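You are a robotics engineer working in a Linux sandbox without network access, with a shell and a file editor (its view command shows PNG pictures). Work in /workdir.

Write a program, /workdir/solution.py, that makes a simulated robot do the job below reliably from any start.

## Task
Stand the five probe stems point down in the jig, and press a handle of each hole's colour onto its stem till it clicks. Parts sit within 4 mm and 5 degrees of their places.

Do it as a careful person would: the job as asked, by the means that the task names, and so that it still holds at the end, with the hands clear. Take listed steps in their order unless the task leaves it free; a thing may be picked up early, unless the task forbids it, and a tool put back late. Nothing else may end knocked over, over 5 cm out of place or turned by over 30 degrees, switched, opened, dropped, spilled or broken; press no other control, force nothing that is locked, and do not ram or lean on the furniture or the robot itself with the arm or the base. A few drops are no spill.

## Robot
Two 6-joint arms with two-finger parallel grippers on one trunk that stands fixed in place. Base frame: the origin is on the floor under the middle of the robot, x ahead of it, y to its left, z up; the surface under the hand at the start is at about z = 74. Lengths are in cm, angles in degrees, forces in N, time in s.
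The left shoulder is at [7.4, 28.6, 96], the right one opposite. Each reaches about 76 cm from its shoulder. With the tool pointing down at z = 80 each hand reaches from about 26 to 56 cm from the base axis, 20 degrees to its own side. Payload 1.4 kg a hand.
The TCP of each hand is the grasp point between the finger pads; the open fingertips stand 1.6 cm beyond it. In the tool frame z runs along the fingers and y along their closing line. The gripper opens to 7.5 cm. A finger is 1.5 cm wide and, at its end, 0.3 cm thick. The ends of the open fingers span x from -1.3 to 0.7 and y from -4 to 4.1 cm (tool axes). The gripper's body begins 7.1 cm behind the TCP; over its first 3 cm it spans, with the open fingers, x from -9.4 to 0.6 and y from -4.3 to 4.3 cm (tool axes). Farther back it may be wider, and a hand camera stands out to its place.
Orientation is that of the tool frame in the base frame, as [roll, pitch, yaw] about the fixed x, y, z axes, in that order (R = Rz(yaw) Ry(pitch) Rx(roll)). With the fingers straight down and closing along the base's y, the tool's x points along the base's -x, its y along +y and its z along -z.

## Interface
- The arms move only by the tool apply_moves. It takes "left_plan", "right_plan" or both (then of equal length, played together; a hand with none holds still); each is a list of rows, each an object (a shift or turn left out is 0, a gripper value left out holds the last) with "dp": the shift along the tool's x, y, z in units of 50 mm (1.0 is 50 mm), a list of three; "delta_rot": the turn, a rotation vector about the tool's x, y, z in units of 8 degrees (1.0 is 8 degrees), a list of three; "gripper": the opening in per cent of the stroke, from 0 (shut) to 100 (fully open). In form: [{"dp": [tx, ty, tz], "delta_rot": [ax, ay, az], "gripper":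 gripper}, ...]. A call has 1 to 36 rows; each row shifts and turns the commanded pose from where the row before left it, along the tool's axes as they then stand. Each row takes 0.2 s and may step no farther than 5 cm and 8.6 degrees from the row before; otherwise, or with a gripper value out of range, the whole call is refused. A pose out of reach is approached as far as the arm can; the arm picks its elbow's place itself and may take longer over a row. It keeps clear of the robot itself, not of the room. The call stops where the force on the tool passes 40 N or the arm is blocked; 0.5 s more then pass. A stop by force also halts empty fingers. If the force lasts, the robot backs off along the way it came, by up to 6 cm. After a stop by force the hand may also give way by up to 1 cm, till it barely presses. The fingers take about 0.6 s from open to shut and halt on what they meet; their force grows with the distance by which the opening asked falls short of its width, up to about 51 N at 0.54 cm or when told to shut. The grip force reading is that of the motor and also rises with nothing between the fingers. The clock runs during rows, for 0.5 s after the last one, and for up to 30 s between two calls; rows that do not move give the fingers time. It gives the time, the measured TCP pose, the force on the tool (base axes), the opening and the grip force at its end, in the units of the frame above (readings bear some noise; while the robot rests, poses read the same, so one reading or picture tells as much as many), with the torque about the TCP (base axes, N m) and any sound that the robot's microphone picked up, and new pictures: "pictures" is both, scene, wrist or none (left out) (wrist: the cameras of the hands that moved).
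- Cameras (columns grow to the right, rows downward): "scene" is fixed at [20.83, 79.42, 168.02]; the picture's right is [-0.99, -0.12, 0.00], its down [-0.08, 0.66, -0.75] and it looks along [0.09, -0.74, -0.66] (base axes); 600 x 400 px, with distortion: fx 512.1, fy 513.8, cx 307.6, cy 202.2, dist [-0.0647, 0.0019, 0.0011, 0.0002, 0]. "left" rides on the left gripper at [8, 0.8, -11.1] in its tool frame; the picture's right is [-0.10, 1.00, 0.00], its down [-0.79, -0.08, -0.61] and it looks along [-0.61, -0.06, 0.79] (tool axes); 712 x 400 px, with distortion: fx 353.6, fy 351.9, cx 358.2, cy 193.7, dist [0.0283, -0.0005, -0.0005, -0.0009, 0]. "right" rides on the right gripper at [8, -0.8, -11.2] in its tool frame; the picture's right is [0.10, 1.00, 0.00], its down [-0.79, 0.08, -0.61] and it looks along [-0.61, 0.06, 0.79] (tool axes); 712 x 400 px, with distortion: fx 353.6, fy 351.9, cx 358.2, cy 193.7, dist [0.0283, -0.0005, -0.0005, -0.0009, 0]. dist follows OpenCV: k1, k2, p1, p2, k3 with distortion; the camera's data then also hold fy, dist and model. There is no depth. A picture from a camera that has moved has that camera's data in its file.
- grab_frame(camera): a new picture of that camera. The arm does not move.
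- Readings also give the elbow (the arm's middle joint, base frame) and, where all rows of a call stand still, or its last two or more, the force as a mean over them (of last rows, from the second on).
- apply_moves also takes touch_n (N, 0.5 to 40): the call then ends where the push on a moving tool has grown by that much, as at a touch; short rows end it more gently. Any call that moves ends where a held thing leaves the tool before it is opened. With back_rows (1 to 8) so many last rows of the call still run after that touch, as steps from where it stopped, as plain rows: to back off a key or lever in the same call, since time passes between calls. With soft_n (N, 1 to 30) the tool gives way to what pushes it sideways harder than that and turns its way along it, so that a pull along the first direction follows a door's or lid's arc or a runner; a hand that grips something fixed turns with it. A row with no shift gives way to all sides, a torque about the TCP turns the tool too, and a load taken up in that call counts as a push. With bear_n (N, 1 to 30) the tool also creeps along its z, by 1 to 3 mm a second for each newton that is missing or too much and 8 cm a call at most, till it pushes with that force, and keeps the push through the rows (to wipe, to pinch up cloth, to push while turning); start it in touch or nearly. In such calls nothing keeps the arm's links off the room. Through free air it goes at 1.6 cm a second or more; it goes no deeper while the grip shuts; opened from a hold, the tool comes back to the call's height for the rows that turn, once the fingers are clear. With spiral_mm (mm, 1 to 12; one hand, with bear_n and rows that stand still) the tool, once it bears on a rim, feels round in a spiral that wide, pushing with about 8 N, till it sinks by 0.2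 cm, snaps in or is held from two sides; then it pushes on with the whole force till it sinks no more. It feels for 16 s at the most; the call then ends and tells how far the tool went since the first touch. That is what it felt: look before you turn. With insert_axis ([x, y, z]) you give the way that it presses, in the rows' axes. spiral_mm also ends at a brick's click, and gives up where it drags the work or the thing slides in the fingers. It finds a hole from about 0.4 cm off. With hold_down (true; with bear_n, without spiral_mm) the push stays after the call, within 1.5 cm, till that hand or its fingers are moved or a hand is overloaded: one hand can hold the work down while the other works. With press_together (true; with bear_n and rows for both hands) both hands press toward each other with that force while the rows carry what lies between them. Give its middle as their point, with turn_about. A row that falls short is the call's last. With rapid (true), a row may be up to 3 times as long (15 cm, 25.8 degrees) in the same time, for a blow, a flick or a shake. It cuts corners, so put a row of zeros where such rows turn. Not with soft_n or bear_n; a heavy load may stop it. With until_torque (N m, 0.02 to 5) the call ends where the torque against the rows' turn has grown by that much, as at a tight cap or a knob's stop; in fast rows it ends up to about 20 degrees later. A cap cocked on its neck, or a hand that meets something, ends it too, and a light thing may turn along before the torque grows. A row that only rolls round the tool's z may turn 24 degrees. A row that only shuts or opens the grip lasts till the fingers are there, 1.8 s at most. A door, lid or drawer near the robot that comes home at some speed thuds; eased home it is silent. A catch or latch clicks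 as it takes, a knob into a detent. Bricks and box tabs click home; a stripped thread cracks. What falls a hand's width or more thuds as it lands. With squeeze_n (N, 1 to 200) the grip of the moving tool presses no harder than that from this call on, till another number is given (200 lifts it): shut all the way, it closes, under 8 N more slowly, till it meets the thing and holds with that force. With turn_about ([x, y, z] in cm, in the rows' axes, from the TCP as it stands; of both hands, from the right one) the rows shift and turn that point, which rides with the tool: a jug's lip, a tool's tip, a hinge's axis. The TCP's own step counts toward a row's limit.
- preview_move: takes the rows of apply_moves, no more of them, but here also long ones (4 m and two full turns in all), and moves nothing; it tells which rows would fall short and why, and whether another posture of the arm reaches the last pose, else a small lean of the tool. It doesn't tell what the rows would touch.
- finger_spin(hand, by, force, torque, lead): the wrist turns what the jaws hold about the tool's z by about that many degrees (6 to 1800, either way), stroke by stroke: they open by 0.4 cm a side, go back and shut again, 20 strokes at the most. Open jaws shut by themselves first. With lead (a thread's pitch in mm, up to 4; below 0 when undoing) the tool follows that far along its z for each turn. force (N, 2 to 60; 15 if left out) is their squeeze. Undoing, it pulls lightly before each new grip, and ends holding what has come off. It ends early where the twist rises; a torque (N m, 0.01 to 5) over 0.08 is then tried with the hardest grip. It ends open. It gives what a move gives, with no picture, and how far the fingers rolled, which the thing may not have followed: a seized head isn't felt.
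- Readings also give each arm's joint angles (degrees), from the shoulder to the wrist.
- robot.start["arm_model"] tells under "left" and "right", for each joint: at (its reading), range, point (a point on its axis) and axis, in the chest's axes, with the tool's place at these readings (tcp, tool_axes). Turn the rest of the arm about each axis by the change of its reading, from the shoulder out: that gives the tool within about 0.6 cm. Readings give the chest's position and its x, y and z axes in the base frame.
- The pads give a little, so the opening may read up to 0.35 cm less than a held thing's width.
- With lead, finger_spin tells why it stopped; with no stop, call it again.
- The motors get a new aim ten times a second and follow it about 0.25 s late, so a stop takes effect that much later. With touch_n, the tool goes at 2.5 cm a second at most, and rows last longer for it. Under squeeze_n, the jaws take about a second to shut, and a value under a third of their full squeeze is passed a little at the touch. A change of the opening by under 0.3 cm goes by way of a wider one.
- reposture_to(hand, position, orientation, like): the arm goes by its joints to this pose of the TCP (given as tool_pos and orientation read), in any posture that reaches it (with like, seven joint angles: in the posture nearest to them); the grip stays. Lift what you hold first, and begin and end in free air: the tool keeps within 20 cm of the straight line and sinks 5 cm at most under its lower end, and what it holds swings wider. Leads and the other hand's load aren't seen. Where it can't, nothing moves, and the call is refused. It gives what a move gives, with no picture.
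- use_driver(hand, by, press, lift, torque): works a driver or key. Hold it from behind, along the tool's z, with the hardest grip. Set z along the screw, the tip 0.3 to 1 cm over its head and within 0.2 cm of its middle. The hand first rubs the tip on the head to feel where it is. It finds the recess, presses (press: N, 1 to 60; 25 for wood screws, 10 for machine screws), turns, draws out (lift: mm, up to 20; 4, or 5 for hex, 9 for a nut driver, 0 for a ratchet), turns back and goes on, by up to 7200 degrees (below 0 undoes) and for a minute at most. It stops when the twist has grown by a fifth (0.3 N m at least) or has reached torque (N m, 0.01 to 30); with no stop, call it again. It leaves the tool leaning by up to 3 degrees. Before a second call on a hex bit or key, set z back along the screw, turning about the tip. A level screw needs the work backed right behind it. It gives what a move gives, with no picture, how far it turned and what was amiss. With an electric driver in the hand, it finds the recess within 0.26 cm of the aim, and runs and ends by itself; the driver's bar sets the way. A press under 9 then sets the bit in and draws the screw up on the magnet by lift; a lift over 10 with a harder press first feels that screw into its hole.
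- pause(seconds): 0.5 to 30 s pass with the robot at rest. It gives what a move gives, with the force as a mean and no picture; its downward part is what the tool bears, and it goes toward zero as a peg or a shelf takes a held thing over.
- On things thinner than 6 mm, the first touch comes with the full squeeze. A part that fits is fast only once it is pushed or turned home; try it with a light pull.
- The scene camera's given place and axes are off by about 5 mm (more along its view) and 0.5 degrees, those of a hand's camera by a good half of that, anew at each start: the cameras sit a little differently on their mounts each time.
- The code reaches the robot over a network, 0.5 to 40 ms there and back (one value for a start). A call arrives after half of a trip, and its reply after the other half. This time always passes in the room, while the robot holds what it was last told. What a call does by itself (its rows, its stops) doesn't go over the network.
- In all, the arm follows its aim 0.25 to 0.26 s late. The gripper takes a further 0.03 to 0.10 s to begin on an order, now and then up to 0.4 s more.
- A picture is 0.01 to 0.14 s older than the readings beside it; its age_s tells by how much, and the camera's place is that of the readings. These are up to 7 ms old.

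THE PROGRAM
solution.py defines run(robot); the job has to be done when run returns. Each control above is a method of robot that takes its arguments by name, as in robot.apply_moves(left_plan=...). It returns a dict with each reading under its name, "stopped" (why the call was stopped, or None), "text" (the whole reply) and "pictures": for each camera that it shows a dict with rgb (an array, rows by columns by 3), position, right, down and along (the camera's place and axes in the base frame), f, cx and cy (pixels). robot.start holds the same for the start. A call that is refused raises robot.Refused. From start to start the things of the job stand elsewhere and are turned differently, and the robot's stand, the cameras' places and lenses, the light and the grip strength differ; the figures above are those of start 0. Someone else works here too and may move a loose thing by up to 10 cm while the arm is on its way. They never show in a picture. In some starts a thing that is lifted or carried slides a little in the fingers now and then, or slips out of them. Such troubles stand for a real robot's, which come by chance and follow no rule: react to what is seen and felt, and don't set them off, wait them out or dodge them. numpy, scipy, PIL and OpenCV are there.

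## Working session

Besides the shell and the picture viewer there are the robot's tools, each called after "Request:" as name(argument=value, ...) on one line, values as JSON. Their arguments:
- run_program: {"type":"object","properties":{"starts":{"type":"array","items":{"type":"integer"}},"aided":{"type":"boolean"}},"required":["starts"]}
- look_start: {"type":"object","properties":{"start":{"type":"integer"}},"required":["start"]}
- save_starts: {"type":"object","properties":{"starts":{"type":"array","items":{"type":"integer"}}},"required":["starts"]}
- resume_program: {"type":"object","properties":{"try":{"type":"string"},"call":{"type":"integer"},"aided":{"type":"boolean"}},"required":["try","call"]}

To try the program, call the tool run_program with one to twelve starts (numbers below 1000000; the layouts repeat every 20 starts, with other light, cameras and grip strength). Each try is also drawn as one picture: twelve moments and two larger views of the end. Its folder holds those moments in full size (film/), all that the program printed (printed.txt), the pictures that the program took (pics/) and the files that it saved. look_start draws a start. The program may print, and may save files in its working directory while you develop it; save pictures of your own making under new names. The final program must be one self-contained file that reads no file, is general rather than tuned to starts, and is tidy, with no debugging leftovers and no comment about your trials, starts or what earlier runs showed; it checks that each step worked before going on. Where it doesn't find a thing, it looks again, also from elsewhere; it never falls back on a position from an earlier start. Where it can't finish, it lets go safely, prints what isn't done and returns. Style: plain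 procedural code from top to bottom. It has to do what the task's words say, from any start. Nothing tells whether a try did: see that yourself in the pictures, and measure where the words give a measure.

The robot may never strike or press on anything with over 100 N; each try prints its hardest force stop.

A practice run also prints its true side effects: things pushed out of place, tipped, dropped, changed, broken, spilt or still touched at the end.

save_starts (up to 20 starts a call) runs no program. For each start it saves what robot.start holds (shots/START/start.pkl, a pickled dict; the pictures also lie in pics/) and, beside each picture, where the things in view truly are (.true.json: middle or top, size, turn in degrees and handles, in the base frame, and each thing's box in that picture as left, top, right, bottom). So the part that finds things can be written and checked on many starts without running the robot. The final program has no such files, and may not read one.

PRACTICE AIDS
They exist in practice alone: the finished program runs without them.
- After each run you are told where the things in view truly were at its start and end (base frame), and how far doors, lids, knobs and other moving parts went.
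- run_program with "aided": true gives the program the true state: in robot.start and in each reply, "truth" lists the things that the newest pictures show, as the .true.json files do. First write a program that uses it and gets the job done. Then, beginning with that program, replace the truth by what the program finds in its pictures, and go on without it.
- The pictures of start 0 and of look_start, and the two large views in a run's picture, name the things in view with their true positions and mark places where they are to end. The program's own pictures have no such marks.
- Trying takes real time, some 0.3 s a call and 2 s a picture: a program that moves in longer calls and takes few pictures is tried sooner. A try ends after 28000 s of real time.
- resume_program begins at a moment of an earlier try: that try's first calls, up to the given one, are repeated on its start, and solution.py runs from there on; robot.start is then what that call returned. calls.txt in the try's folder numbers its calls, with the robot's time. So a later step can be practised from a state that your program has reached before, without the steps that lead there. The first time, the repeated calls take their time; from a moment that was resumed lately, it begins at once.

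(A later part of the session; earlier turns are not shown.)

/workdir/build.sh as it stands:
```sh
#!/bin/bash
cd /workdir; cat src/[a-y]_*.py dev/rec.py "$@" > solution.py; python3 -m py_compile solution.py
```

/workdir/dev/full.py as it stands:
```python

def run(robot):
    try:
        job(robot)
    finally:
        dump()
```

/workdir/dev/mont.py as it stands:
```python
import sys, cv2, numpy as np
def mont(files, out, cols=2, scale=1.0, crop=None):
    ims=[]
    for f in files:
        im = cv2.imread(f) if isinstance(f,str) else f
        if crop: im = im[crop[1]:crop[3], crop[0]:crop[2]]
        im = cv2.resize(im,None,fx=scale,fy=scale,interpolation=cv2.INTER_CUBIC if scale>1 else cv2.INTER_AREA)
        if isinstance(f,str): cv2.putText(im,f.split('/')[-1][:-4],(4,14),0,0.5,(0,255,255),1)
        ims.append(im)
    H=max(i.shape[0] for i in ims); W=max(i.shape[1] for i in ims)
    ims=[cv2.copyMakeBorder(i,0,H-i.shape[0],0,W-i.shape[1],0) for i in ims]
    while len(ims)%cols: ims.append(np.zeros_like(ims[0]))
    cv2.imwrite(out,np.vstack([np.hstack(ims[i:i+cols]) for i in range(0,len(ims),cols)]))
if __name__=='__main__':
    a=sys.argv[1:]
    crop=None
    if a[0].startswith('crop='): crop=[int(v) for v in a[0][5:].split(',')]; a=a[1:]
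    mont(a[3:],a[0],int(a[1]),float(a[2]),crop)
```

```bash
cd /workdir; cat src/f_see.py src/g_pick.py
```

```text
# ---------------------------------------------------------------- seeing the parts

def new_part(name, end, axis):
    """A stem, or the handle of a colour: its point or bore, and its axis from there to the other end."""
    outline = STEM_OUTLINE if name == 'stem' else HANDLE_OUTLINE
    return {'name': name, 'end': np.array(end, float), 'axis': unit(axis), 'outline': outline,
            'length': outline[0, -1], 'radius': outline[1].max()}


def along(part, distance):
    return part['end'] + np.asarray(distance, float)[..., None] * part['axis']


def middle_of(part):
    return along(part, part['length'] / 2)


def likeness(view, name, white, cell):
    """How much each place of a view looks like the part: a stem stands out thinly, a handle has its colour."""
    log = np.log(np.clip(view, 0, 255) + 12)
    if name == 'stem':
        levels = (log * 45).astype(np.uint8)
        off = log - (cv2.medianBlur(levels, int(0.7 / cell) * 2 + 1) + 0.5) / 45
        return np.clip(np.linalg.norm(off, axis=-1) / 0.5, 0, 1), np.clip(-off.max(-1) / 0.9, 0, 1)
    red, green, blue = np.moveaxis(log, -1, 0)
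    value = {'red': (red - np.maximum(green, blue) - 0.5) / 0.5,
             'yellow': np.minimum((green - blue - 0.55) / 0.5, (green - red + 0.55) / 0.2),
             'green': (green - np.maximum(red, blue) - 0.05) / 0.4,
             'blue': np.minimum((blue - red - 0.1) / 0.7, (blue - green + 0.05) / 0.2),
             'black': np.minimum((0.62 - view.max(-1) / white) / 0.3, (0.9 - np.ptp(log, axis=-1)) / 0.5)}[name]
    return np.clip(value, 0, 1),


def slopes(layers, blur):
    smooth = [cv2.GaussianBlur(layer.astype(np.float32), (0, 0), blur) for layer in layers]
    return np.stack([slope for layer in smooth for slope in np.gradient(layer)], -1)


def match(shot, part, slack, slide, swing):
    """Lay the part's outline onto one picture, up to slack across, slide along and swing degrees off the guess.

    Returns the part as it seems to lie, the direction across it, the stretch of it that shows and how well it fits.
    """
    cell, half = 0.04, part['length'] / 2
    middle = middle_of(part)
    across = unit(np.cross(part['axis'], middle - shot['at']))
    plane = np.array([part['axis'], across])
    inner = np.ceil(np.array([half + 4 * part['radius'], part['radius'] + 0.3]) / cell).astype(int)
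    search = np.ceil(np.array([slide, slack]) / cell).astype(int) + 1
    outer = inner + search + [10, int((half + 1) * np.radians(swing) / cell) + 20]
    view, seen = sample(shot, middle + plan_grid(np.zeros(3), *(outer * cell), cell)[..., :2] @ plane)
    seen = cv2.erode(seen.astype(np.float32), np.ones((5, 5)))
    found = slopes(likeness(view, part['name'], shot['white'], cell), 1.2) * seen[..., None]

    s, t = np.arange(-inner[0], inner[0] + 1) * cell + half, np.arange(-inner[1], inner[1] + 1) * cell
    discs = np.linspace(0, part['length'], int(part['length'] / cell))
    rays = along(part, discs) - shot['at']
    slant = np.linalg.norm(np.cross(rays, part['axis']), axis=1) / np.maximum(abs(rays @ part['axis']), 0.3)
    widths = np.sqrt(np.maximum(np.interp(discs, *part['outline']) ** 2 - (np.maximum(abs(s[:, None] - discs) - cell, 0) * slant) ** 2, 0))
    pieces = [widths.max(1)] + [widths[:, discs > STEM_LENGTH - TANG_LENGTH].max(1) for _ in range(part['name'] == 'stem')]
    model = slopes([np.clip((w[:, None] - abs(t)) / cell + 0.5, 0, 1) * (w[:, None] > 0) for w in pieces], 1.6)
    model[..., 2:] *= 2

    def turned(image, angle):
        M = cv2.getRotationMatrix2D((float(outer[1]), float(outer[0])), -angle, 1)
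        M[:, 2] -= (outer - inner - search)[::-1]
        return cv2.warpAffine(image, M, tuple(int(n) for n in 2 * (inner + search)[::-1] + 1))

    step = np.degrees(0.07 / half)
    angles = step * np.arange(-int(swing / step) - 1, int(swing / step) + 2)
    energy = (model ** 2).sum(-1)
    score = np.array([cv2.matchTemplate(turned(found, angle), model, cv2.TM_CCORR)
                      - 0.3 * cv2.matchTemplate(turned(seen, angle), energy, cv2.TM_CCORR) for angle in angles])
    a, i, j = np.array(np.unravel_index(np.argmax(score[1:-1, 1:-1, 1:-1]), np.array(score.shape) - 2)) + 1
    angle = angles[a] + step * vertex(*score[a - 1:a + 2, i, j])
    shift = cell * (np.array([i + vertex(*score[a, i - 1:i + 2, j]), j + vertex(*score[a, i, j - 1:j + 2])]) - search)
    plane = np.array([mix(*plane, angle), mix(*plane, angle + 90)])
    shows = turned(seen, angles[a])[i:i + len(s), j:j + len(t)]
    power = (model ** 2 * shows[..., None]).sum(1)
    stretch = s[power[:, 1] > 0.3 * np.median((model[..., 1] ** 2).sum(1))]
    agree = (turned(found, angles[a])[i:i + len(s), j:j + len(t)] * model).sum(1)
    ends = np.average(np.clip(s, 0, part['length']), weights=power[:, ::2].sum(1) + 1e-9)
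    return {'part': new_part(part['name'], middle + (shift - [half, 0]) @ plane, plane[0]), 'across': plane[1],
            'stretch': (stretch[0], stretch[-1]) if len(stretch) else (0, 0), 'ends': ends,
            'end_share': power[:, ::2].sum() / (model[..., ::2] ** 2).sum(), 'share': power.sum() / energy.sum(),
            'end_fit': agree[:, -2].sum() / (power[:, -2].sum() + 0.1 * (model[..., -2] ** 2).sum()),
            'fit': (score[a, i, j] + 0.3 * power.sum()) / (power.sum() + 0.05 * energy.sum())}


def flipped(part):
    return new_part(part['name'], along(part, part['length']), -part['axis'])


def spot(shot, name, z):
    """Parts of one kind that lie at about the height z, from one picture; the best fit comes first."""
    cell = 0.1
    grid = plan_grid(np.r_[shot['at'][:2], z], 36, 36, cell)
    view, seen = sample(shot, grid)
    seen &= (np.linalg.norm(grid - shot['at'], axis=-1) < 1.6 * (shot['at'][2] - z)) & (grid[..., 0] < world['jig'][0] + 10)
    like = (likeness(view, name, shot['white'], cell)[0] * seen).astype(np.float32)
    guesses = []
    if name == 'stem':
        lines = cv2.HoughLinesP((like > 0.6).astype(np.uint8), 1, np.pi / 360, 100, minLineLength=130, maxLineGap=20)
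        for j0, i0, j1, i1 in [] if lines is None else lines.reshape(-1, 4):
            guesses.append(((grid[i0, j0] + grid[i1, j1]) / 2, unit(grid[i1, j1] - grid[i0, j0])))
    else:
        window, axes = plan_grid(np.zeros(3), 4.4, 4.4, cell), heading(np.arange(0.0, 180, 10))
        scores = []
        for axis in axes:
            out = np.maximum(abs(window @ axis) - HANDLE_LENGTH / 2, abs(window @ np.cross(UP, axis)) - HANDLE_RADIUS)
            inside, around = out < -0.1, (out > 0.25) & (out < 0.8)
            scores.append(cv2.filter2D(like, -1, (inside / inside.sum() - around / around.sum()).astype(np.float32)))
        guesses = [(grid[i, j], axes[np.argmax(np.array(scores)[:, i, j])]) for i, j in peaks(np.max(scores, axis=0), 0.5, 31)[:4]]
    found, tried = [], []
    for middle, axis in guesses:
        if not any(np.linalg.norm(np.cross(middle - at, way)) < 0.7 and abs(axis @ way) > 0.99 for at, way in tried):
            tried.append((middle, axis))
            guess = new_part(name, middle, axis)
            guess['end'] = along(guess, -guess['length'] / 2)
            reach = (0.4, 4.5, 2.5) if name == 'stem' else (0.5, 0.8, 9)
            best = max((match(shot, part, *reach) for part in (guess, flipped(guess))), key=lambda m: m['fit'] * m['share'])
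            ends = along(best['part'], [0, guess['length']]) - shot['at']
            ends = shot['at'] + ends * (z - shot['at'][2]) / ends[:, 2:]
            best['part'] = new_part(name, ends.mean(0) - guess['length'] / 2 * unit(ends[1] - ends[0]), ends[1] - ends[0])
            found.append(best)
    return sorted(found, key=lambda m: -m['fit'] * m['share'])


def locate(shots, part, reach, shift, tilt, axes=np.eye(3)):
    """The part's place from several pictures, and the matches that were used.

    reach is how far to search; shift and tilt tell how far the guess may be off along the given axes.
    """
    guess, length = part, part['length']
    for limits in (reach, (0.2, 0.3, np.degrees(0.25 / length))):
        matches = [(shot, match(shot, part, *limits)) for shot in shots]
        matches = [(shot, m) for shot, m in matches if m['fit'] > 0.2 and m['share'] > 0.12]
        rows = [np.r_[way, way] / 2 / spread for way, spread in zip(axes.T, shift)]
        rows += [np.r_[-way, way] / (length * np.radians(spread)) for way, spread in zip(axes.T, tilt)]
        rows.append(np.r_[-part['axis'], part['axis']] / 0.01)
        aims = [0] * 6 + [length * (1 - part['axis'] @ guess['axis']) / 0.01]
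        for shot, m in matches:
            lengthwise = unit(np.cross(m['across'], along(m['part'], m['ends']) - shot['at']))
            for s, way in ((m['stretch'][0], m['across'] / 0.04), (m['stretch'][1], m['across'] / 0.04),
                           (m['ends'], lengthwise * np.sqrt(m['end_share']) / 0.1)):
                rows.append(np.r_[(1 - s / length) * way, s / length * way])
                aims.append(way @ (along(m['part'], s) - along(guess, s)))
        ends = along(guess, [0, length]) + np.linalg.lstsq(np.array(rows), np.array(aims), rcond=None)[0].reshape(2, 3)
        part = new_part(part['name'], ends[0], ends[1] - ends[0])
    return part, [dict(m, hand=shot['hand']) for shot, m in matches]


def carried(part, p, R):
    """A part given in the tool's frame, in the base frame."""
    return dict(part, end=p + R @ part['end'], axis=R @ part['axis'])


def in_tool(part, p, R):
    return dict(part, end=R.T @ (part['end'] - p), axis=R.T @ part['axis'])


def anchor(shot):
    """Shift a picture's camera so that the rings in it lie where the jig's holes are."""
    places = {hole['colour']: hole['at'] for hole in world['holes']}
    off = [at - places[name] for name, at in find_rings(shot, world['jig'], 5, 14) if np.linalg.norm(at - places[name]) < 0.7]
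    if off:
        shot['at'] = shot['at'] - np.median(off, axis=0)
    return shot



# ---------------------------------------------------------------- finding a part and picking it up

def holding_pose(held, end, axis, toward):
    """The tool's pose that has a held part's end at this place and along axis, with the fingers pointing toward."""
    R = frame(axis, toward) @ frame(held['axis'], UP).T
    return end - R @ held['end'], R


def seat_of(hole):
    """Where the next part's end meets its seat, and how far it goes in."""
    if hole['filled']:
        return hole['at'] + (STEM_LENGTH - HOLE_DEPTH) * UP, BORE_DEPTH
    return hole['at'], HOLE_DEPTH - 0.8


def choose_heading(hand, held, hole):
    """The cost and the direction of the fingers with which a part so held best goes into its seat."""
    mouth, depth = seat_of(hole)
    angles = np.arange(-50.0, 51, 5)
    p, R = holding_pose(held, mouth, UP, heading(angles))
    q = np.array([motor_angles(hand, p + height * UP, R) for height in (4, -depth)])
    margin = joint_margin(q).min(0)
    room = clearance(hand, q, TUCKED, obstacles(hole)).min(0)
    cost = abs(angles - 20 * SIDE[hand]) / 4 + np.maximum(15 - margin, 0) + 15 * np.maximum(1.2 - room, 0)
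    cost[(margin < 5) | (room < 0)] = np.inf
    return cost.min(), angles[np.argmin(cost)]


def choose_grip(part, hole):
    """The hand, the part's place in it and the fingers' direction that suit both the part and its seat."""
    stem = part['name'] == 'stem'
    down = frame(part['axis'], -UP)[:, 0]
    rolls = np.array([0.0, 8, -8, 16, -16, 24, -24])
    towards = mix(down, np.cross(part['axis'], down), rolls)
    flat = stem and along(part, STEM_LENGTH / 2)[2] < TABLE_Z + 1.3
    options = []
    for hand in SIDE:
        for lean in (0, 10, 20) if stem else (0, 10, 20, 30):
            axis = -mix(heading(0.0), UP, lean)
            held = new_part(part['name'], 0.4 * UP - (12 - 0.135 * lean) * axis if stem else -3 * axis, axis)
            p, R = holding_pose(held, part['end'], part['axis'], towards)
            q = np.array([motor_angles(hand, p - height * towards, R) for height in (0, 7)])
            margin = joint_margin(q).min(0)
            room = clearance(hand, q, TUCKED, obstacles()[1:]).min(0)
            cost = (choose_heading(hand, held, hole)[0] + np.maximum(15 - margin, 0) + 4 * np.maximum(3.5 - room, 0)
                    + abs(rolls) * (0.5 if stem and not flat else 1) + abs(lean - (5 if flat else 20)) / (2 if stem else 3))
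            for k in np.flatnonzero((margin > 4) & (room > 0) & np.isfinite(cost)):
                key = (hand, lean, rolls[k])
                blame = sum(sum(a == b for a, b in zip(key, failed)) ** 2 for failed in world['failed'])
                options.append((cost[k] + 2 * blame, key, held, towards[k]))
    if not options:
        raise Stuck('no hand reaches the %s as it lies' % title(part['name']))
    print('   grip', min(options, key=lambda option: option[0])[:2], len(options))  #D
    return min(options, key=lambda option: option[0])[1:]


def title(name):
    return name if name == 'stem' else name + ' handle'


def overview(place):
    """The hand and the posture for a steep look at a place of the table."""
    options = []
    for hand in SIDE:
        bearing = np.degrees(np.arctan2(place[1] + 30 * SIDE[hand], place[0]))
        q, choice = viewing_poses(hand, np.r_[place, TABLE_Z + 2], np.arange(-60, 61, 15), (55, 65, 75, 85), (30, 36), other_q=TUCKED)
        cost = (abs(choice[:, 0]) / 5 + abs(choice[:, 1] - 75) / 2 - choice[:, 2] / 2 + np.maximum(15 - joint_margin(q), 0) / 2
                + abs(bearing) / 3 + 5 * (abs(arms[OTHER[hand]]['q'] - TUCKED).max() > 5))
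        options += [(cost.min(), hand, q[np.argmin(cost)])] if len(q) else []
    return min(options, key=lambda option: option[0], default=(0, None, None))[1:]


def search(name, shunned):
    """Look over the table, from the likeliest place outward, till a part of this kind shows."""
    likely = world['likely'].get(name, world['likely'].get('handle'))
    if likely is None:
        likely = world['jig'][:2] + [-14, -14 if name == 'stem' else 12]
    places = [np.array([x, y]) for x in world['jig'][0] + np.arange(-26, 7, 8) for y in np.arange(-32, 33, 16)]
    places.sort(key=lambda place: np.linalg.norm((place - likely) * [1, 0.7]))
    for place in [likely] + [place for place in places if np.linalg.norm(place - likely) > 4]:
        hand, posture = overview(place)
        if hand is None:
            continue
        travel(OTHER[hand], TUCKED)
        travel(hand, posture)
        set_gap(hand, OPEN_GAP)
        found = spot(hide_probes(look(hand)), name, STEM_REST_Z if name == 'stem' else HANDLE_REST_Z)
        print('   survey', len(LOG) - 1, hand, place, [(middle_of(m['part'])[:2], brief(m)) for m in found[:6]])  #D
        for m in found:
            new = all(np.linalg.norm(middle_of(m['part']) - at) > 1.5 for at in shunned)
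            if new and m['share'] > 0.7 and m['fit'] > (0.2 if name == 'black' else 0.35) and m['end_fit'] > 0.2:
                return m['part']
    raise Stuck('no %s is to be seen' % title(name))


def examine(part, hole):
    """Fix a lying part's place from two near views; None if it is not where it was seen."""
    (hand, _, _), held, toward = choose_grip(part, hole)
    p, R = holding_pose(held, part['end'], part['axis'], toward)
    sides = motor_angles(hand, p - 8 * toward + np.outer((6, -6, 4, -4), R[:, 1]), R)
    ease = np.minimum(np.minimum(joint_margin(sides) / 2, clearance(hand, sides, TUCKED)), [3.2, 3.2, 3, 3])
    if ease.max() < 0.5:
        raise Stuck('there is no room to look at the %s' % title(part['name']))
    travel(OTHER[hand], TUCKED)
    shots = []
    for posture in (sides[np.argmax(ease)], motor_angles(hand, p - 7 * toward, R)):
        travel(hand, posture)
        set_gap(hand, OPEN_GAP)
        shots.append(hide_probes(look(hand)))
    both = [locate(shots, guess, (1.3, 1.8, 7), (2, 2, 2), (10, 10, 10)) for guess in (part, flipped(part))]
    part, matches = max(both, key=lambda found: sum(m['fit'] * m['share'] for m in found[1]))
    print('   examine', len(LOG) - 1, hand, middle_of(part), part['axis'], [[brief(m) for m in ms] for _, ms in both]); truth(part)  #D
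    least = 0.22 if part['name'] == 'black' else 0.35
    if len(matches) < 2 or min(m['fit'] for m in matches) < least or max(m['end_fit'] for m in matches) < 0.2:
        return None
    height = middle_of(part)[2]
    for level in (STEM_REST_Z if part['name'] == 'stem' else HANDLE_REST_Z, TABLE_Z + part['radius']):
        if abs(height - level) < 0.45 and abs(part['axis'][2]) * part['length'] < 0.7:
            part = new_part(part['name'], np.r_[part['end'][:2], level], part['axis'] * [1, 1, 0])
            return locate(shots[1:], part, (0.4, 0.4, 2), (1, 1, 0.02), (5, 5, 0.1))[0]
    return part if TABLE_Z - 1 < height < JIG_Z + 3 else None


def grasp(part, hole):
    """Take a lying part and lift it; returns the hand, or None if the part has been moved meanwhile."""
    key, held, toward = choose_grip(part, hole)
    hand, arm = key[0], arms[key[0]]
    world['failed'].append(key)
    p, R = holding_pose(held, part['end'], part['axis'], toward)
    p0, R0 = tool_pose(hand)
    if np.linalg.norm(p - 7 * toward - p0) > 2.5 or np.linalg.norm(turn_vector(R0.T @ R)) > 5:
        travel(OTHER[hand], TUCKED)
        travel(hand, motor_angles(hand, p - 7 * toward, R))
        set_gap(hand, OPEN_GAP)
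    for height in (5, 3.2):
        glide(hand, p - height * toward, R)
    near, matches = locate([hide_probes(look(hand))], part, (0.8, 0.8, 5), (1, 1, 0.02), (5, 5, 0.1))
    print('   low', len(LOG) - 1, middle_of(near) - middle_of(part), [brief(m) for m in matches])  #D
    if not matches or np.linalg.norm(middle_of(near) - middle_of(part)) > 0.7:
        glide(hand, p - 7 * toward, R)
        return None
    p, R = holding_pose(held, near['end'], near['axis'], toward)
    for height in (2, 1, 0):
        glide(hand, p - height * toward, R)
    short = np.linalg.norm(tool_pose(hand)[0] - p)
    print('   down', world['n'], (tool_pose(hand)[0] - p) @ R, arm['force'])  #D
    if short < 1.6:
        set_gap(hand, 0)
    print('   shut', arm['gap'], (tool_pose(hand)[0] - p) @ R)  #D
    if not 0.55 * near['radius'] * 2 < arm['gap'] < near['radius'] * 2 + 0.25:
        set_gap(hand, OPEN_GAP)
        glide(hand, p - 7 * toward, R)
        raise Stuck('the fingers did not close on the %s' % title(part['name']))
    held = in_tool(near, *tool_pose(hand))
    arm['holds'] = new_part(part['name'], held['end'] * [1, 0, 1], held['axis'] * [1, 0, 1])
    arm['source'] = (near, toward)
    glide(hand, p - 8 * toward, R)
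    pose = tool_pose(hand)
    seen, matches = locate([hide_probes(look(hand))], carried(arm['holds'], *pose), (0.35, 0.4, 2), (0.1, 0.15, 0.03), (0.3, 0.7, 0.3), pose[1])
    arm['holds'] = in_tool(seen, *pose)
    print('   lifted', len(LOG) - 1, arm['holds']['end'], arm['holds']['axis'], [brief(m) for m in matches])  #D
    return hand


def fetch(name, hole):
    """Find a part and pick it up; returns the hand that holds it."""
    shunned = []
    for _ in range(8):
        seen = search(name, shunned)
        part = examine(seen, hole)
        if part is None:
            shunned.append(middle_of(seen))
            continue
        world['likely'][name if name == 'stem' else 'handle'] = middle_of(part)[:2]
        hand = grasp(part, hole)
        if hand:
            return hand
    raise Stuck('the %s is not where it seems to be' % title(name))


def lay_back(hand):
    """Put the held part down where it was taken from."""
    arm = arms[hand]
    part, toward = arm['source']
    p, R = holding_pose(arm['holds'], part['end'], part['axis'], toward)
    travel(OTHER[hand], TUCKED)
    travel(hand, motor_angles(hand, p - 7 * toward, R))
    for height in (4, 2, 0.8, 0):
        glide(hand, p - height * toward, R)
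    arm['holds'] = None
    set_gap(hand, OPEN_GAP)
    glide(hand, p - 7 * toward, R)
```

```bash
cd /workdir; cat src/h_fit.py; cat dev/lib.py dev/sh.py dev/zm.py dev/tr.py
```

```text
# ---------------------------------------------------------------- fitting a held part to its seat

def held_part(hand):
    return carried(arms[hand]['holds'], *tool_pose(hand))


def standing_stem(hole):
    return new_part('stem', hole['at'] - HOLE_DEPTH * UP, UP)


def move_end(hand, end, toward, step=0.35, load=None):
    """Bring the held part's end to a place, with the part upright."""
    return glide(hand, *holding_pose(arms[hand]['holds'], end, UP, toward), step, load)


def measure(hand, hole):
    """See with the other hand's camera how the part lies in the fingers; returns the seat's mouth, or None."""
    arm = arms[hand]
    shot = hide_probes(anchor(look(OTHER[hand])), hole)
    pose = tool_pose(hand)
    tries = []
    for reach in ((0.7, 1.0, 5), (1.8, 2.5, 24)):
        part, matches = locate([shot], held_part(hand), reach, (0.5, 0.02, 0.4), (6, 0.1, 6), pose[1])
        tries += [(m['fit'], part) for m in matches]
        print('   measure', len(LOG) - 1, in_tool(part, *pose)['end'] - arm['holds']['end'], np.degrees(in_tool(part, *pose)['axis'] - arm['holds']['axis']), [brief(m) for m in matches])  #D
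        if tries and tries[0][0] > 0.4:
            break
    if not tries or max(fit for fit, _ in tries) < 0.25:
        return None
    part = max(tries, key=lambda found: found[0])[1]
    arm['holds'] = in_tool(part, *pose)
    if not hole['filled']:
        return hole['at']
    shots = [shot, hide_probes(look(hand), hole)]
    for each in shots:
        hide(each, np.vstack([along(part, s) + heading(np.arange(0.0, 360, 45)) for s in (0, HANDLE_LENGTH)]))
    stem, matches = locate(shots, standing_stem(hole), (0.6, 0.6, 2), (0.12, 0.12, 0.4), (0.8, 0.8, 0.8))
    print('   stem', along(stem, STEM_LENGTH) - seat_of(hole)[0], [(m['hand'], brief(m)) for m in matches])  #D
    return along(stem, STEM_LENGTH)


def push_in(hand, mouth, toward, depth, most):
    """Lower the held part into the mouth of its seat; once it is in, push with up to most newtons. Returns how deep it got."""
    arm = arms[hand]
    force, stuck, touched, deep = 0, False, False, (mouth - held_part(hand)['end'])[2]
    for _ in range(50):
        lead = fk(hand, np.array([arm['aim'], arm['q']]))
        spare = min(9.6 - np.linalg.norm(lead[0][0] - lead[0][1]), (19.2 - np.linalg.norm(turn_vector(lead[1][0].T @ lead[1][1]))) / 2)
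        more = max(min(1.0 + force / 6, (most if deep > 0.9 else 2.0) - force, spare), 0) * stuck
        load = lead_for(hand, -more * UP, arm['holds']['end']) if touched else None
        reply = move_end(hand, mouth - (deep + 0.6 * (not stuck)) * UP, toward, load=load)
        gone = (mouth - held_part(hand)['end'])[2] - deep
        deep, force = deep + gone, force + more
        print('      push', world['n'], 'deep %.2f force %.1f' % (deep, force), 'off', (held_part(hand)['end'] - mouth)[:2], 'tilt', np.degrees(held_part(hand)['axis'])[:2], 'lead', arm['aim'] - arm['q'], 'F', arm['force'])  #D
        if world['snapped'] or deep >= depth or reply['stopped'] or (stuck and more < 0.1 and gone < 0.05):
            break
        if stuck:
            force = max(force - 1.5 * max(gone - 0.1, 0), 0)
        stuck = gone < 0.25 and deep > -0.9
        touched = touched or stuck
    return deep


def let_go(hand, toward):
    """Open the fingers at the seat and draw the hand back."""
    arm = arms[hand]
    stem = arm['holds']['name'] == 'stem'
    arm['holds'] = None
    relax(hand)
    set_gap(hand, 2.2 if stem else OPEN_GAP - 0.2)
    p, R = tool_pose(hand)
    glide(hand, p - 5 * toward + (4 if stem else 1) * UP, R)


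def mount(hand, hole):
    """Carry the held part over its seat, line it up under the other hand's camera and push it home."""
    arm, eye = arms[hand], OTHER[hand]
    name = arm['holds']['name']
    mouth, depth = seat_of(hole)
    cost, angle = choose_heading(hand, arm['holds'], hole)
    if not np.isfinite(cost):
        raise Stuck('the %s cannot be fitted as it is held' % title(name))
    toward = heading(angle)
    p, R = holding_pose(arm['holds'], mouth, UP, toward)
    postures = motor_angles(hand, p + np.outer((2, 4.5, -depth), UP), R)
    travel(hand, postures[1])
    heights = np.arange(0, 24, 1.5) if name == 'stem' else np.r_[-9:10:1.5, -1, 0.5, 1, 2]
    views, sights = watching_postures(eye, hole, mouth + np.outer(heights, UP), angle - 90 * SIDE[hand], postures)
    nudges = [np.array(nudge) for nudge in ((0, 0), (0, 0.35), (0, -0.35), (0, 0), (0, 0.7), (0, -0.7), (0.35, 0), (-0.35, 0))]
    unseen = 0
    while nudges:
        travel(eye, views[0])
        for heights in ((3.8, 3.1), (2.4, 1.7)):
            for height in heights:
                move_end(hand, mouth + height * UP, toward)
            seen = measure(hand, hole)
            if seen is None and unseen < 2:
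                break
            if seen is not None:
                mouth = seen + nudges[0] @ [toward, np.cross(UP, toward)]
        else:
            world['snapped'] = False
            deep = push_in(hand, mouth, toward, depth + 1.2 * hole['filled'], 3 if name == 'stem' else 14)
            print('   PUSHED', name, 'nudge', nudges[0], 'deep %.2f' % deep, world['snapped'])  #D
            if name == 'stem' and deep > 2 or name != 'stem' and (world['snapped'] or 1.5 < deep < depth + 1.2):
                let_go(hand, toward)
                return
            nudges.pop(0)
            relax(hand)
            seen = mouth
        move_end(hand, held_part(hand)['end'] * [1, 1, 0] + (mouth[2] + 4.5) * UP, toward, 0.7)
        if seen is None:
            unseen += 1
            other = abs(sights - sights[0]) > 15
            views, sights = (views[other], sights[other]) if other.any() else (views, sights)
    raise Stuck('the %s does not find its seat' % title(name))


def shows(shot, hole, name):
    """Whether a picture shows this part in its final place over a hole."""
    part = standing_stem(hole)
    if name == 'stem':
        circle = heading(np.arange(0.0, 360, 45))
        hide(shot, np.vstack([hole['at'] + circle, hole['at'] - 5 * UP + circle]))
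    else:
        part = new_part(name, along(part, STEM_LENGTH - BORE_DEPTH), UP)
    m = match(shot, part, 0.7, 1.6, 3)
    off = (m['part']['end'] - part['end'])[2]
    print('   shows', len(LOG) - 1, name, brief(m), 'off %.2f' % off)  #D
    return m['fit'] > 0.25 and m['share'] > 0.2 and abs(off) < (1.2 if name == 'stem' else 0.7)


# ---------------------------------------------------------------- the job

def make_safe():
    """Put down what the hands hold and tuck the arms in."""
    for hand in sorted(SIDE, key=lambda hand: arms[hand]['holds'] is not None):
        for _ in range(2):
            try:
                if arms[hand]['holds']:
                    lay_back(hand)
                travel(hand, TUCKED)
                break
            except (Stuck, world['robot'].Refused) as trouble:
                print('While clearing the %s arm: %s.' % (hand, trouble))


def fit_part(name, hole):
    """Fetch a part and fit it at a hole, trying anew after a mishap."""
    world['failed'] = []
    for _ in range(5):
        try:
            print('==', name, hole['colour'], 'n', world['n'], 't', world['t'])  #D
            hand = fetch(name, hole)
            mount(hand, hole)
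            seen = shows(hide_probes(anchor(look(OTHER[hand])), hole), hole, name)
            hole['filled' if name == 'stem' else 'capped'] = True
            travel(OTHER[hand], TUCKED)
            return
        except (Stuck, world['robot'].Refused) as trouble:
            print('At the %s hole: %s.' % (hole['colour'], trouble))
            make_safe()
            if hole['filled' if name == 'stem' else 'capped']:
                return


def job(robot):
    try:
        begin(robot)
    except (Stuck, robot.Refused) as trouble:
        print('Nothing is done: %s.' % trouble)
        return
    for hole in world['holes']:
        fit_part('stem', hole)
    for hole in world['holes']:
        if hole['filled']:
            fit_part(hole['colour'], hole)
    make_safe()
    for hole in world['holes']:
        if not hole['capped']:
            print('Not done: the %s hole lacks its %s.' % (hole['colour'], 'handle' if hole['filled'] else 'stem and handle'))
import glob, pickle, sys
import numpy as np, cv2
for f in sorted(glob.glob('/workdir/src/[a-y]_*.py')):
    exec(compile(open(f).read(), f, 'exec'), globals())
np.set_printoptions(precision=2, suppress=True, linewidth=200)
sys.path.insert(0,'/workdir/dev')
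from mont import mont
def load(run):
    d=pickle.load(open(glob.glob(f'/workdir/runs/{run}*/log.pkl')[0],'rb'))
    arms.clear(); arms.update(d['arms']); world.clear(); world.update(d['world'])
    return d
def shot_of(s, recal=False):
    s=dict(s, rgb=s['rgb'].astype(np.float32), free=s['free'].astype(np.float32))
    if recal: s['at'],s['axes']=camera_pose(s,arms[s['hand']]['cal'])
    return s
def bgr(s, mask=False):
    im=np.clip(s['rgb'],0,255).astype(np.uint8)[...,::-1].copy()
    if mask:
        c,_=cv2.findContours((s['free']>0).astype(np.uint8),cv2.RETR_LIST,cv2.CHAIN_APPROX_NONE); cv2.drawContours(im,c,-1,(255,0,255),1)
    return im
def dot(im,uv,col=(0,0,255),r=2,k=1):
    for u in np.reshape(uv,(-1,2)): cv2.circle(im,tuple(int(round(((a+0.5)*k-0.5)*16)) for a in u),int(r*16),col,1,cv2.LINE_AA,4)
def label(im,t): cv2.putText(im,str(t),(4,14),0,0.5,(0,255,255),1); return im
_shot_of=shot_of
def shot_of(s,recal=False):
    s=_shot_of(s,recal)
    if 'white' not in s: s['white']=np.percentile(s['rgb'].max(-1)[s['free']>0],80)
    return s
def draw(im,s,part,col=(0,255,0),k=1,off=(0,0)):
    ss=np.r_[part['outline'][0]]; r=part['outline'][1]
    w=unit(np.cross(part['axis'],part['end']-s['at']))
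    P=np.vstack([along(part,ss)+r[:,None]*w,(along(part,ss)-r[:,None]*w)[::-1]])
    uv=((project(s,P)-off+0.5)*k-0.5)*16
    cv2.polylines(im,[uv.round().astype(np.int32)],True,col,1,cv2.LINE_AA,4)
    dot(im,project(s,part['end'])-off,col,3,k)
def jac(hand,q):
    p,R=fk(hand,q); P,RR=fk(hand,q+1e-3*np.eye(6))
    return np.vstack([((P-p)/100).T/np.radians(1e-3), turn_vector(RR@R.T).T/1e-3])
from lib import *
# usage: sh.py run cols scale ids...
d=load(sys.argv[1]); ims=[]
for i in sys.argv[4:]:
    s=shot_of(d['log'][int(i)]); im=bgr(s,True)
    for h in SIDE:
        if s['holds'][h]: draw(im,s,carried(s['holds'][h],*s['tool'][h]))
    ims.append(label(im,f"{s['id']} {s['hand']} n{s['n']}"))
mont(ims,'/workdir/v/a.png',int(sys.argv[2]),float(sys.argv[3]))
from lib import *
# usage: zm.py run cols k w h  id:x:y ...
d=load(sys.argv[1]); ims=[]; k=int(sys.argv[3]); w,h=int(sys.argv[4]),int(sys.argv[5])
for a in sys.argv[6:]:
    i,x,y=map(int,a.split(':')); s=shot_of(d['log'][i]); im=cv2.copyMakeBorder(bgr(s),200,200,200,200,0)
    ims.append(label(cv2.resize(im[y+200-h//2:y+200+h//2,x+200-w//2:x+200+w//2],None,fx=k,fy=k,interpolation=cv2.INTER_CUBIC),i))
mont(ims,'/workdir/v/a.png',int(sys.argv[2]),1)
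from lib import *
d=load(sys.argv[1]); a,b=int(sys.argv[2]),int(sys.argv[3]); h=sys.argv[4]
for n,kw,r in d['trace']:
    if a<=n<=b: print(n,r['t'],kw,r[h+'_tool_pos'],r[h+'_orientation'],np.delete(r[h+'_joint angles'],2),'F',r[h+'_ft_force'],'T',r[h+'_ft_torque'],r[h+'_finger_gap'],r['stopped'])
```

```bash
cd /workdir; ./build.sh dev/full.py; wc -l solution.py
```

```text
1213 solution.py
```

Request:
run_program(starts=[0], aided=true)

```text
start 0: the program ran to its end; ended at 771 s after 483 calls; force stops 0; side effects: none; picture: runs/022_start0/film.png
truly, at the start (base frame, cm): probe stem middle [23.5, -21.4, 76.6], turned 90.0 degrees; probe stem middle [27.1, -21.6, 76.6], turned 90.0 degrees; probe stem middle [30.7, -21.8, 76.6], turned 90.0 degrees; probe stem middle [34.3, -21.4, 76.6], turned 90.0 degrees; probe stem middle [37.9, -21.6, 76.6], turned 90.0 degrees; red handle middle [36.0, 5.2, 75.7], turned 102.0 degrees; yellow handle middle [29.2, 2.9, 75.7], turned 102.0 degrees; green handle middle [39.4, 6.4, 75.7], turned 102.0 degrees; blue handle middle [25.8, 1.8, 75.7], turned 102.0 degrees; black handle middle [32.6, 4.1, 75.7], turned 102.0 degrees; handle board middle [32.6, 4.1, 74.5], turned -71.0 degrees; red hose plug middle [25.2, 14.9, 74.7], turned 90.0 degrees; blue hose plug middle [33.8, 14.9, 74.7], turned 90.0 degrees; stem rest middle [30.7, -21.6, 75.4], turned -90.0 degrees; yellow hose plug middle [29.5, 18.9, 74.7], turned 90.0 degrees; green hose plug middle [38.1, 18.9, 74.7], turned 90.0 degrees
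truly, at the end (base frame, cm): probe stem middle [47.9, -0.5, 84.9], turned -168.0 degrees; probe stem middle [48.1, -5.1, 84.9], turned -168.0 degrees; probe stem middle [47.9, -10.0, 84.9], turned -173.0 degrees; probe stem middle [47.9, -14.8, 84.9], turned -168.0 degrees; probe stem middle [48.0, -19.5, 84.9], turned -156.0 degrees; red handle middle [47.7, -0.6, 95.7], turned -177.0 degrees; yellow handle middle [48.2, -5.1, 95.7], turned -179.0 degrees; green handle middle [47.7, -10.0, 95.7], turned -169.0 degrees; blue handle middle [47.8, -14.8, 95.7], turned 176.0 degrees; black handle middle [48.1, -19.3, 95.7], turned -163.0 degrees; stem rest middle [30.4, -21.6, 75.4], turned -90.0 degrees; yellow hose plug middle [29.5, 18.9, 74.7], turned 90.0 degrees; red hose plug middle [25.2, 14.9, 74.7], turned 90.0 degrees; blue hose plug middle [33.8, 14.9, 74.7], turned 90.0 degrees; green hose plug middle [38.1, 18.9, 74.7], turned 90.0 degrees; handle board middle [32.9, 3.7, 74.5], turned -69.0 degrees
 red n 442 t 708.4
   survey 118 right [28.92  2.62] [(array([35.67,  5.02]), 'f0.68 s0.86 e0.50')]
   grip (np.float64(11.402500788577994), ('right', 10, np.float64(0.0))) 14
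   examine 120 right [35.77  4.96 75.59] [-0.38  0.92 -0.01] [['f0.74 s1.00 e0.60', 'f0.88 s1.00 e0.71'], ['f0.49 s1.00 e0.41', 'f0.57 s0.94 e0.45']]
      truth {'centre': [36.3, 5.2, 75.7], 'yaw': 29.0, 'tilt': 91}
   grip (np.float64(11.544446635203327), ('right', 10, np.float64(0.0))) 14
   low 121 [0. 0. 0.] ['f0.84 s0.74 e0.61']
   down 454 [-0.12 -0.3  -0.72] [3.9 7.6 6.7]
   shut 1.63 [-0.05 -0.18 -0.68]
   lifted 122 [3.13 0.11 1.19] [-0.99 -0.02 -0.17] ['f0.56 s0.42 e0.34']
   watch left 602 sight -90.0 [ -70.   38.   20. -105.] seen 1.00 [ 8.85 43.91 64.15 54.21 33.01 44.72]
   measure 123 [-0.07  0.    0.2 ] [ 0.08 -0.   -0.47] ['f0.76 s0.33 e0.77']
   stem [-0.12 -0.02 -0.15] [('left', 'f0.48 s1.00 e0.22')]
   measure 125 [-0.01 -0.    0.01] [ 0.06 -0.   -0.31] ['f0.79 s0.30 e0.84']
   stem [-0.05 -0.2  -0.3 ] [('left', 'f0.47 s1.00 e0.24'), ('right', 'f0.50 s0.20 e0.41')]
      push 468 deep -1.13 force 0.0 off [-0.29  0.06] tilt [0.19 0.1 ] lead [-0.28  1.02  0.45 -1.07 -0.45 -0.57] F [-1.1  0.3  2.7]
      push 469 deep -0.37 force 0.0 off [-0.14  0.03] tilt [0.54 0.51] lead [-0.39  1.04  0.67 -2.04  0.58 -0.68] F [0.2 0.5 3. ]
      push 470 deep 0.11 force 0.0 off [0.08 0.2 ] tilt [-0.2 -0.3] lead [-0.42  0.91  0.93 -1.8   0.58 -0.58] F [-0.3 -0.1  3.4]
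      push 471 deep 0.72 force 0.0 off [-0.02  0.01] tilt [-0.17 -0.13] lead [-0.45  0.92  0.65 -1.26  0.64 -0.49] F [-0.6  0.3  3.5]
      push 472 deep 1.35 force 0.0 off [ 0.05 -0.  ] tilt [-0.04  0.07] lead [-0.43  0.76  0.76 -1.17  0.58 -0.48] F [-1.7  0.6  2.7]
      push 473 deep 1.92 force 0.0 off [ 0.06 -0.06] tilt [-0.05  0.05] lead [-0.35  0.73  0.82 -1.14  0.56 -0.4 ] F [-0.2  0.4  3.2]
      push 474 deep 2.33 force 0.0 off [ 0.1  -0.07] tilt [-0.32 -0.2 ] lead [-0.35  0.85  0.83 -0.81  0.29 -0.32] F [-0.5  1.6  4. ]
      push 475 deep 2.34 force 0.0 off [0.2  0.06] tilt [-0.71 -0.65] lead [-0.25  1.19  1.09 -0.39 -0.37 -0.24] F [0.  0.  2.8]
      push 476 deep 2.34 force 1.0 off [0.2 0.1] tilt [-0.66 -0.67] lead [-0.19  1.02  1.21  2.2  -0.61 -0.25] F [0.5 0.6 3.3]
   SOUND 477 heard: snap
      push 477 deep 2.54 force 2.2 off [0.11 0.02] tilt [-0.32 -0.31] lead [-0.19  0.96  1.28  4.66 -0.81 -0.25] F [0.5 1.  3.3]
   PUSHED red nudge [0 0] deep 2.54 True
   shows 127 red f0.91 s0.60 e0.82 off -0.18
```

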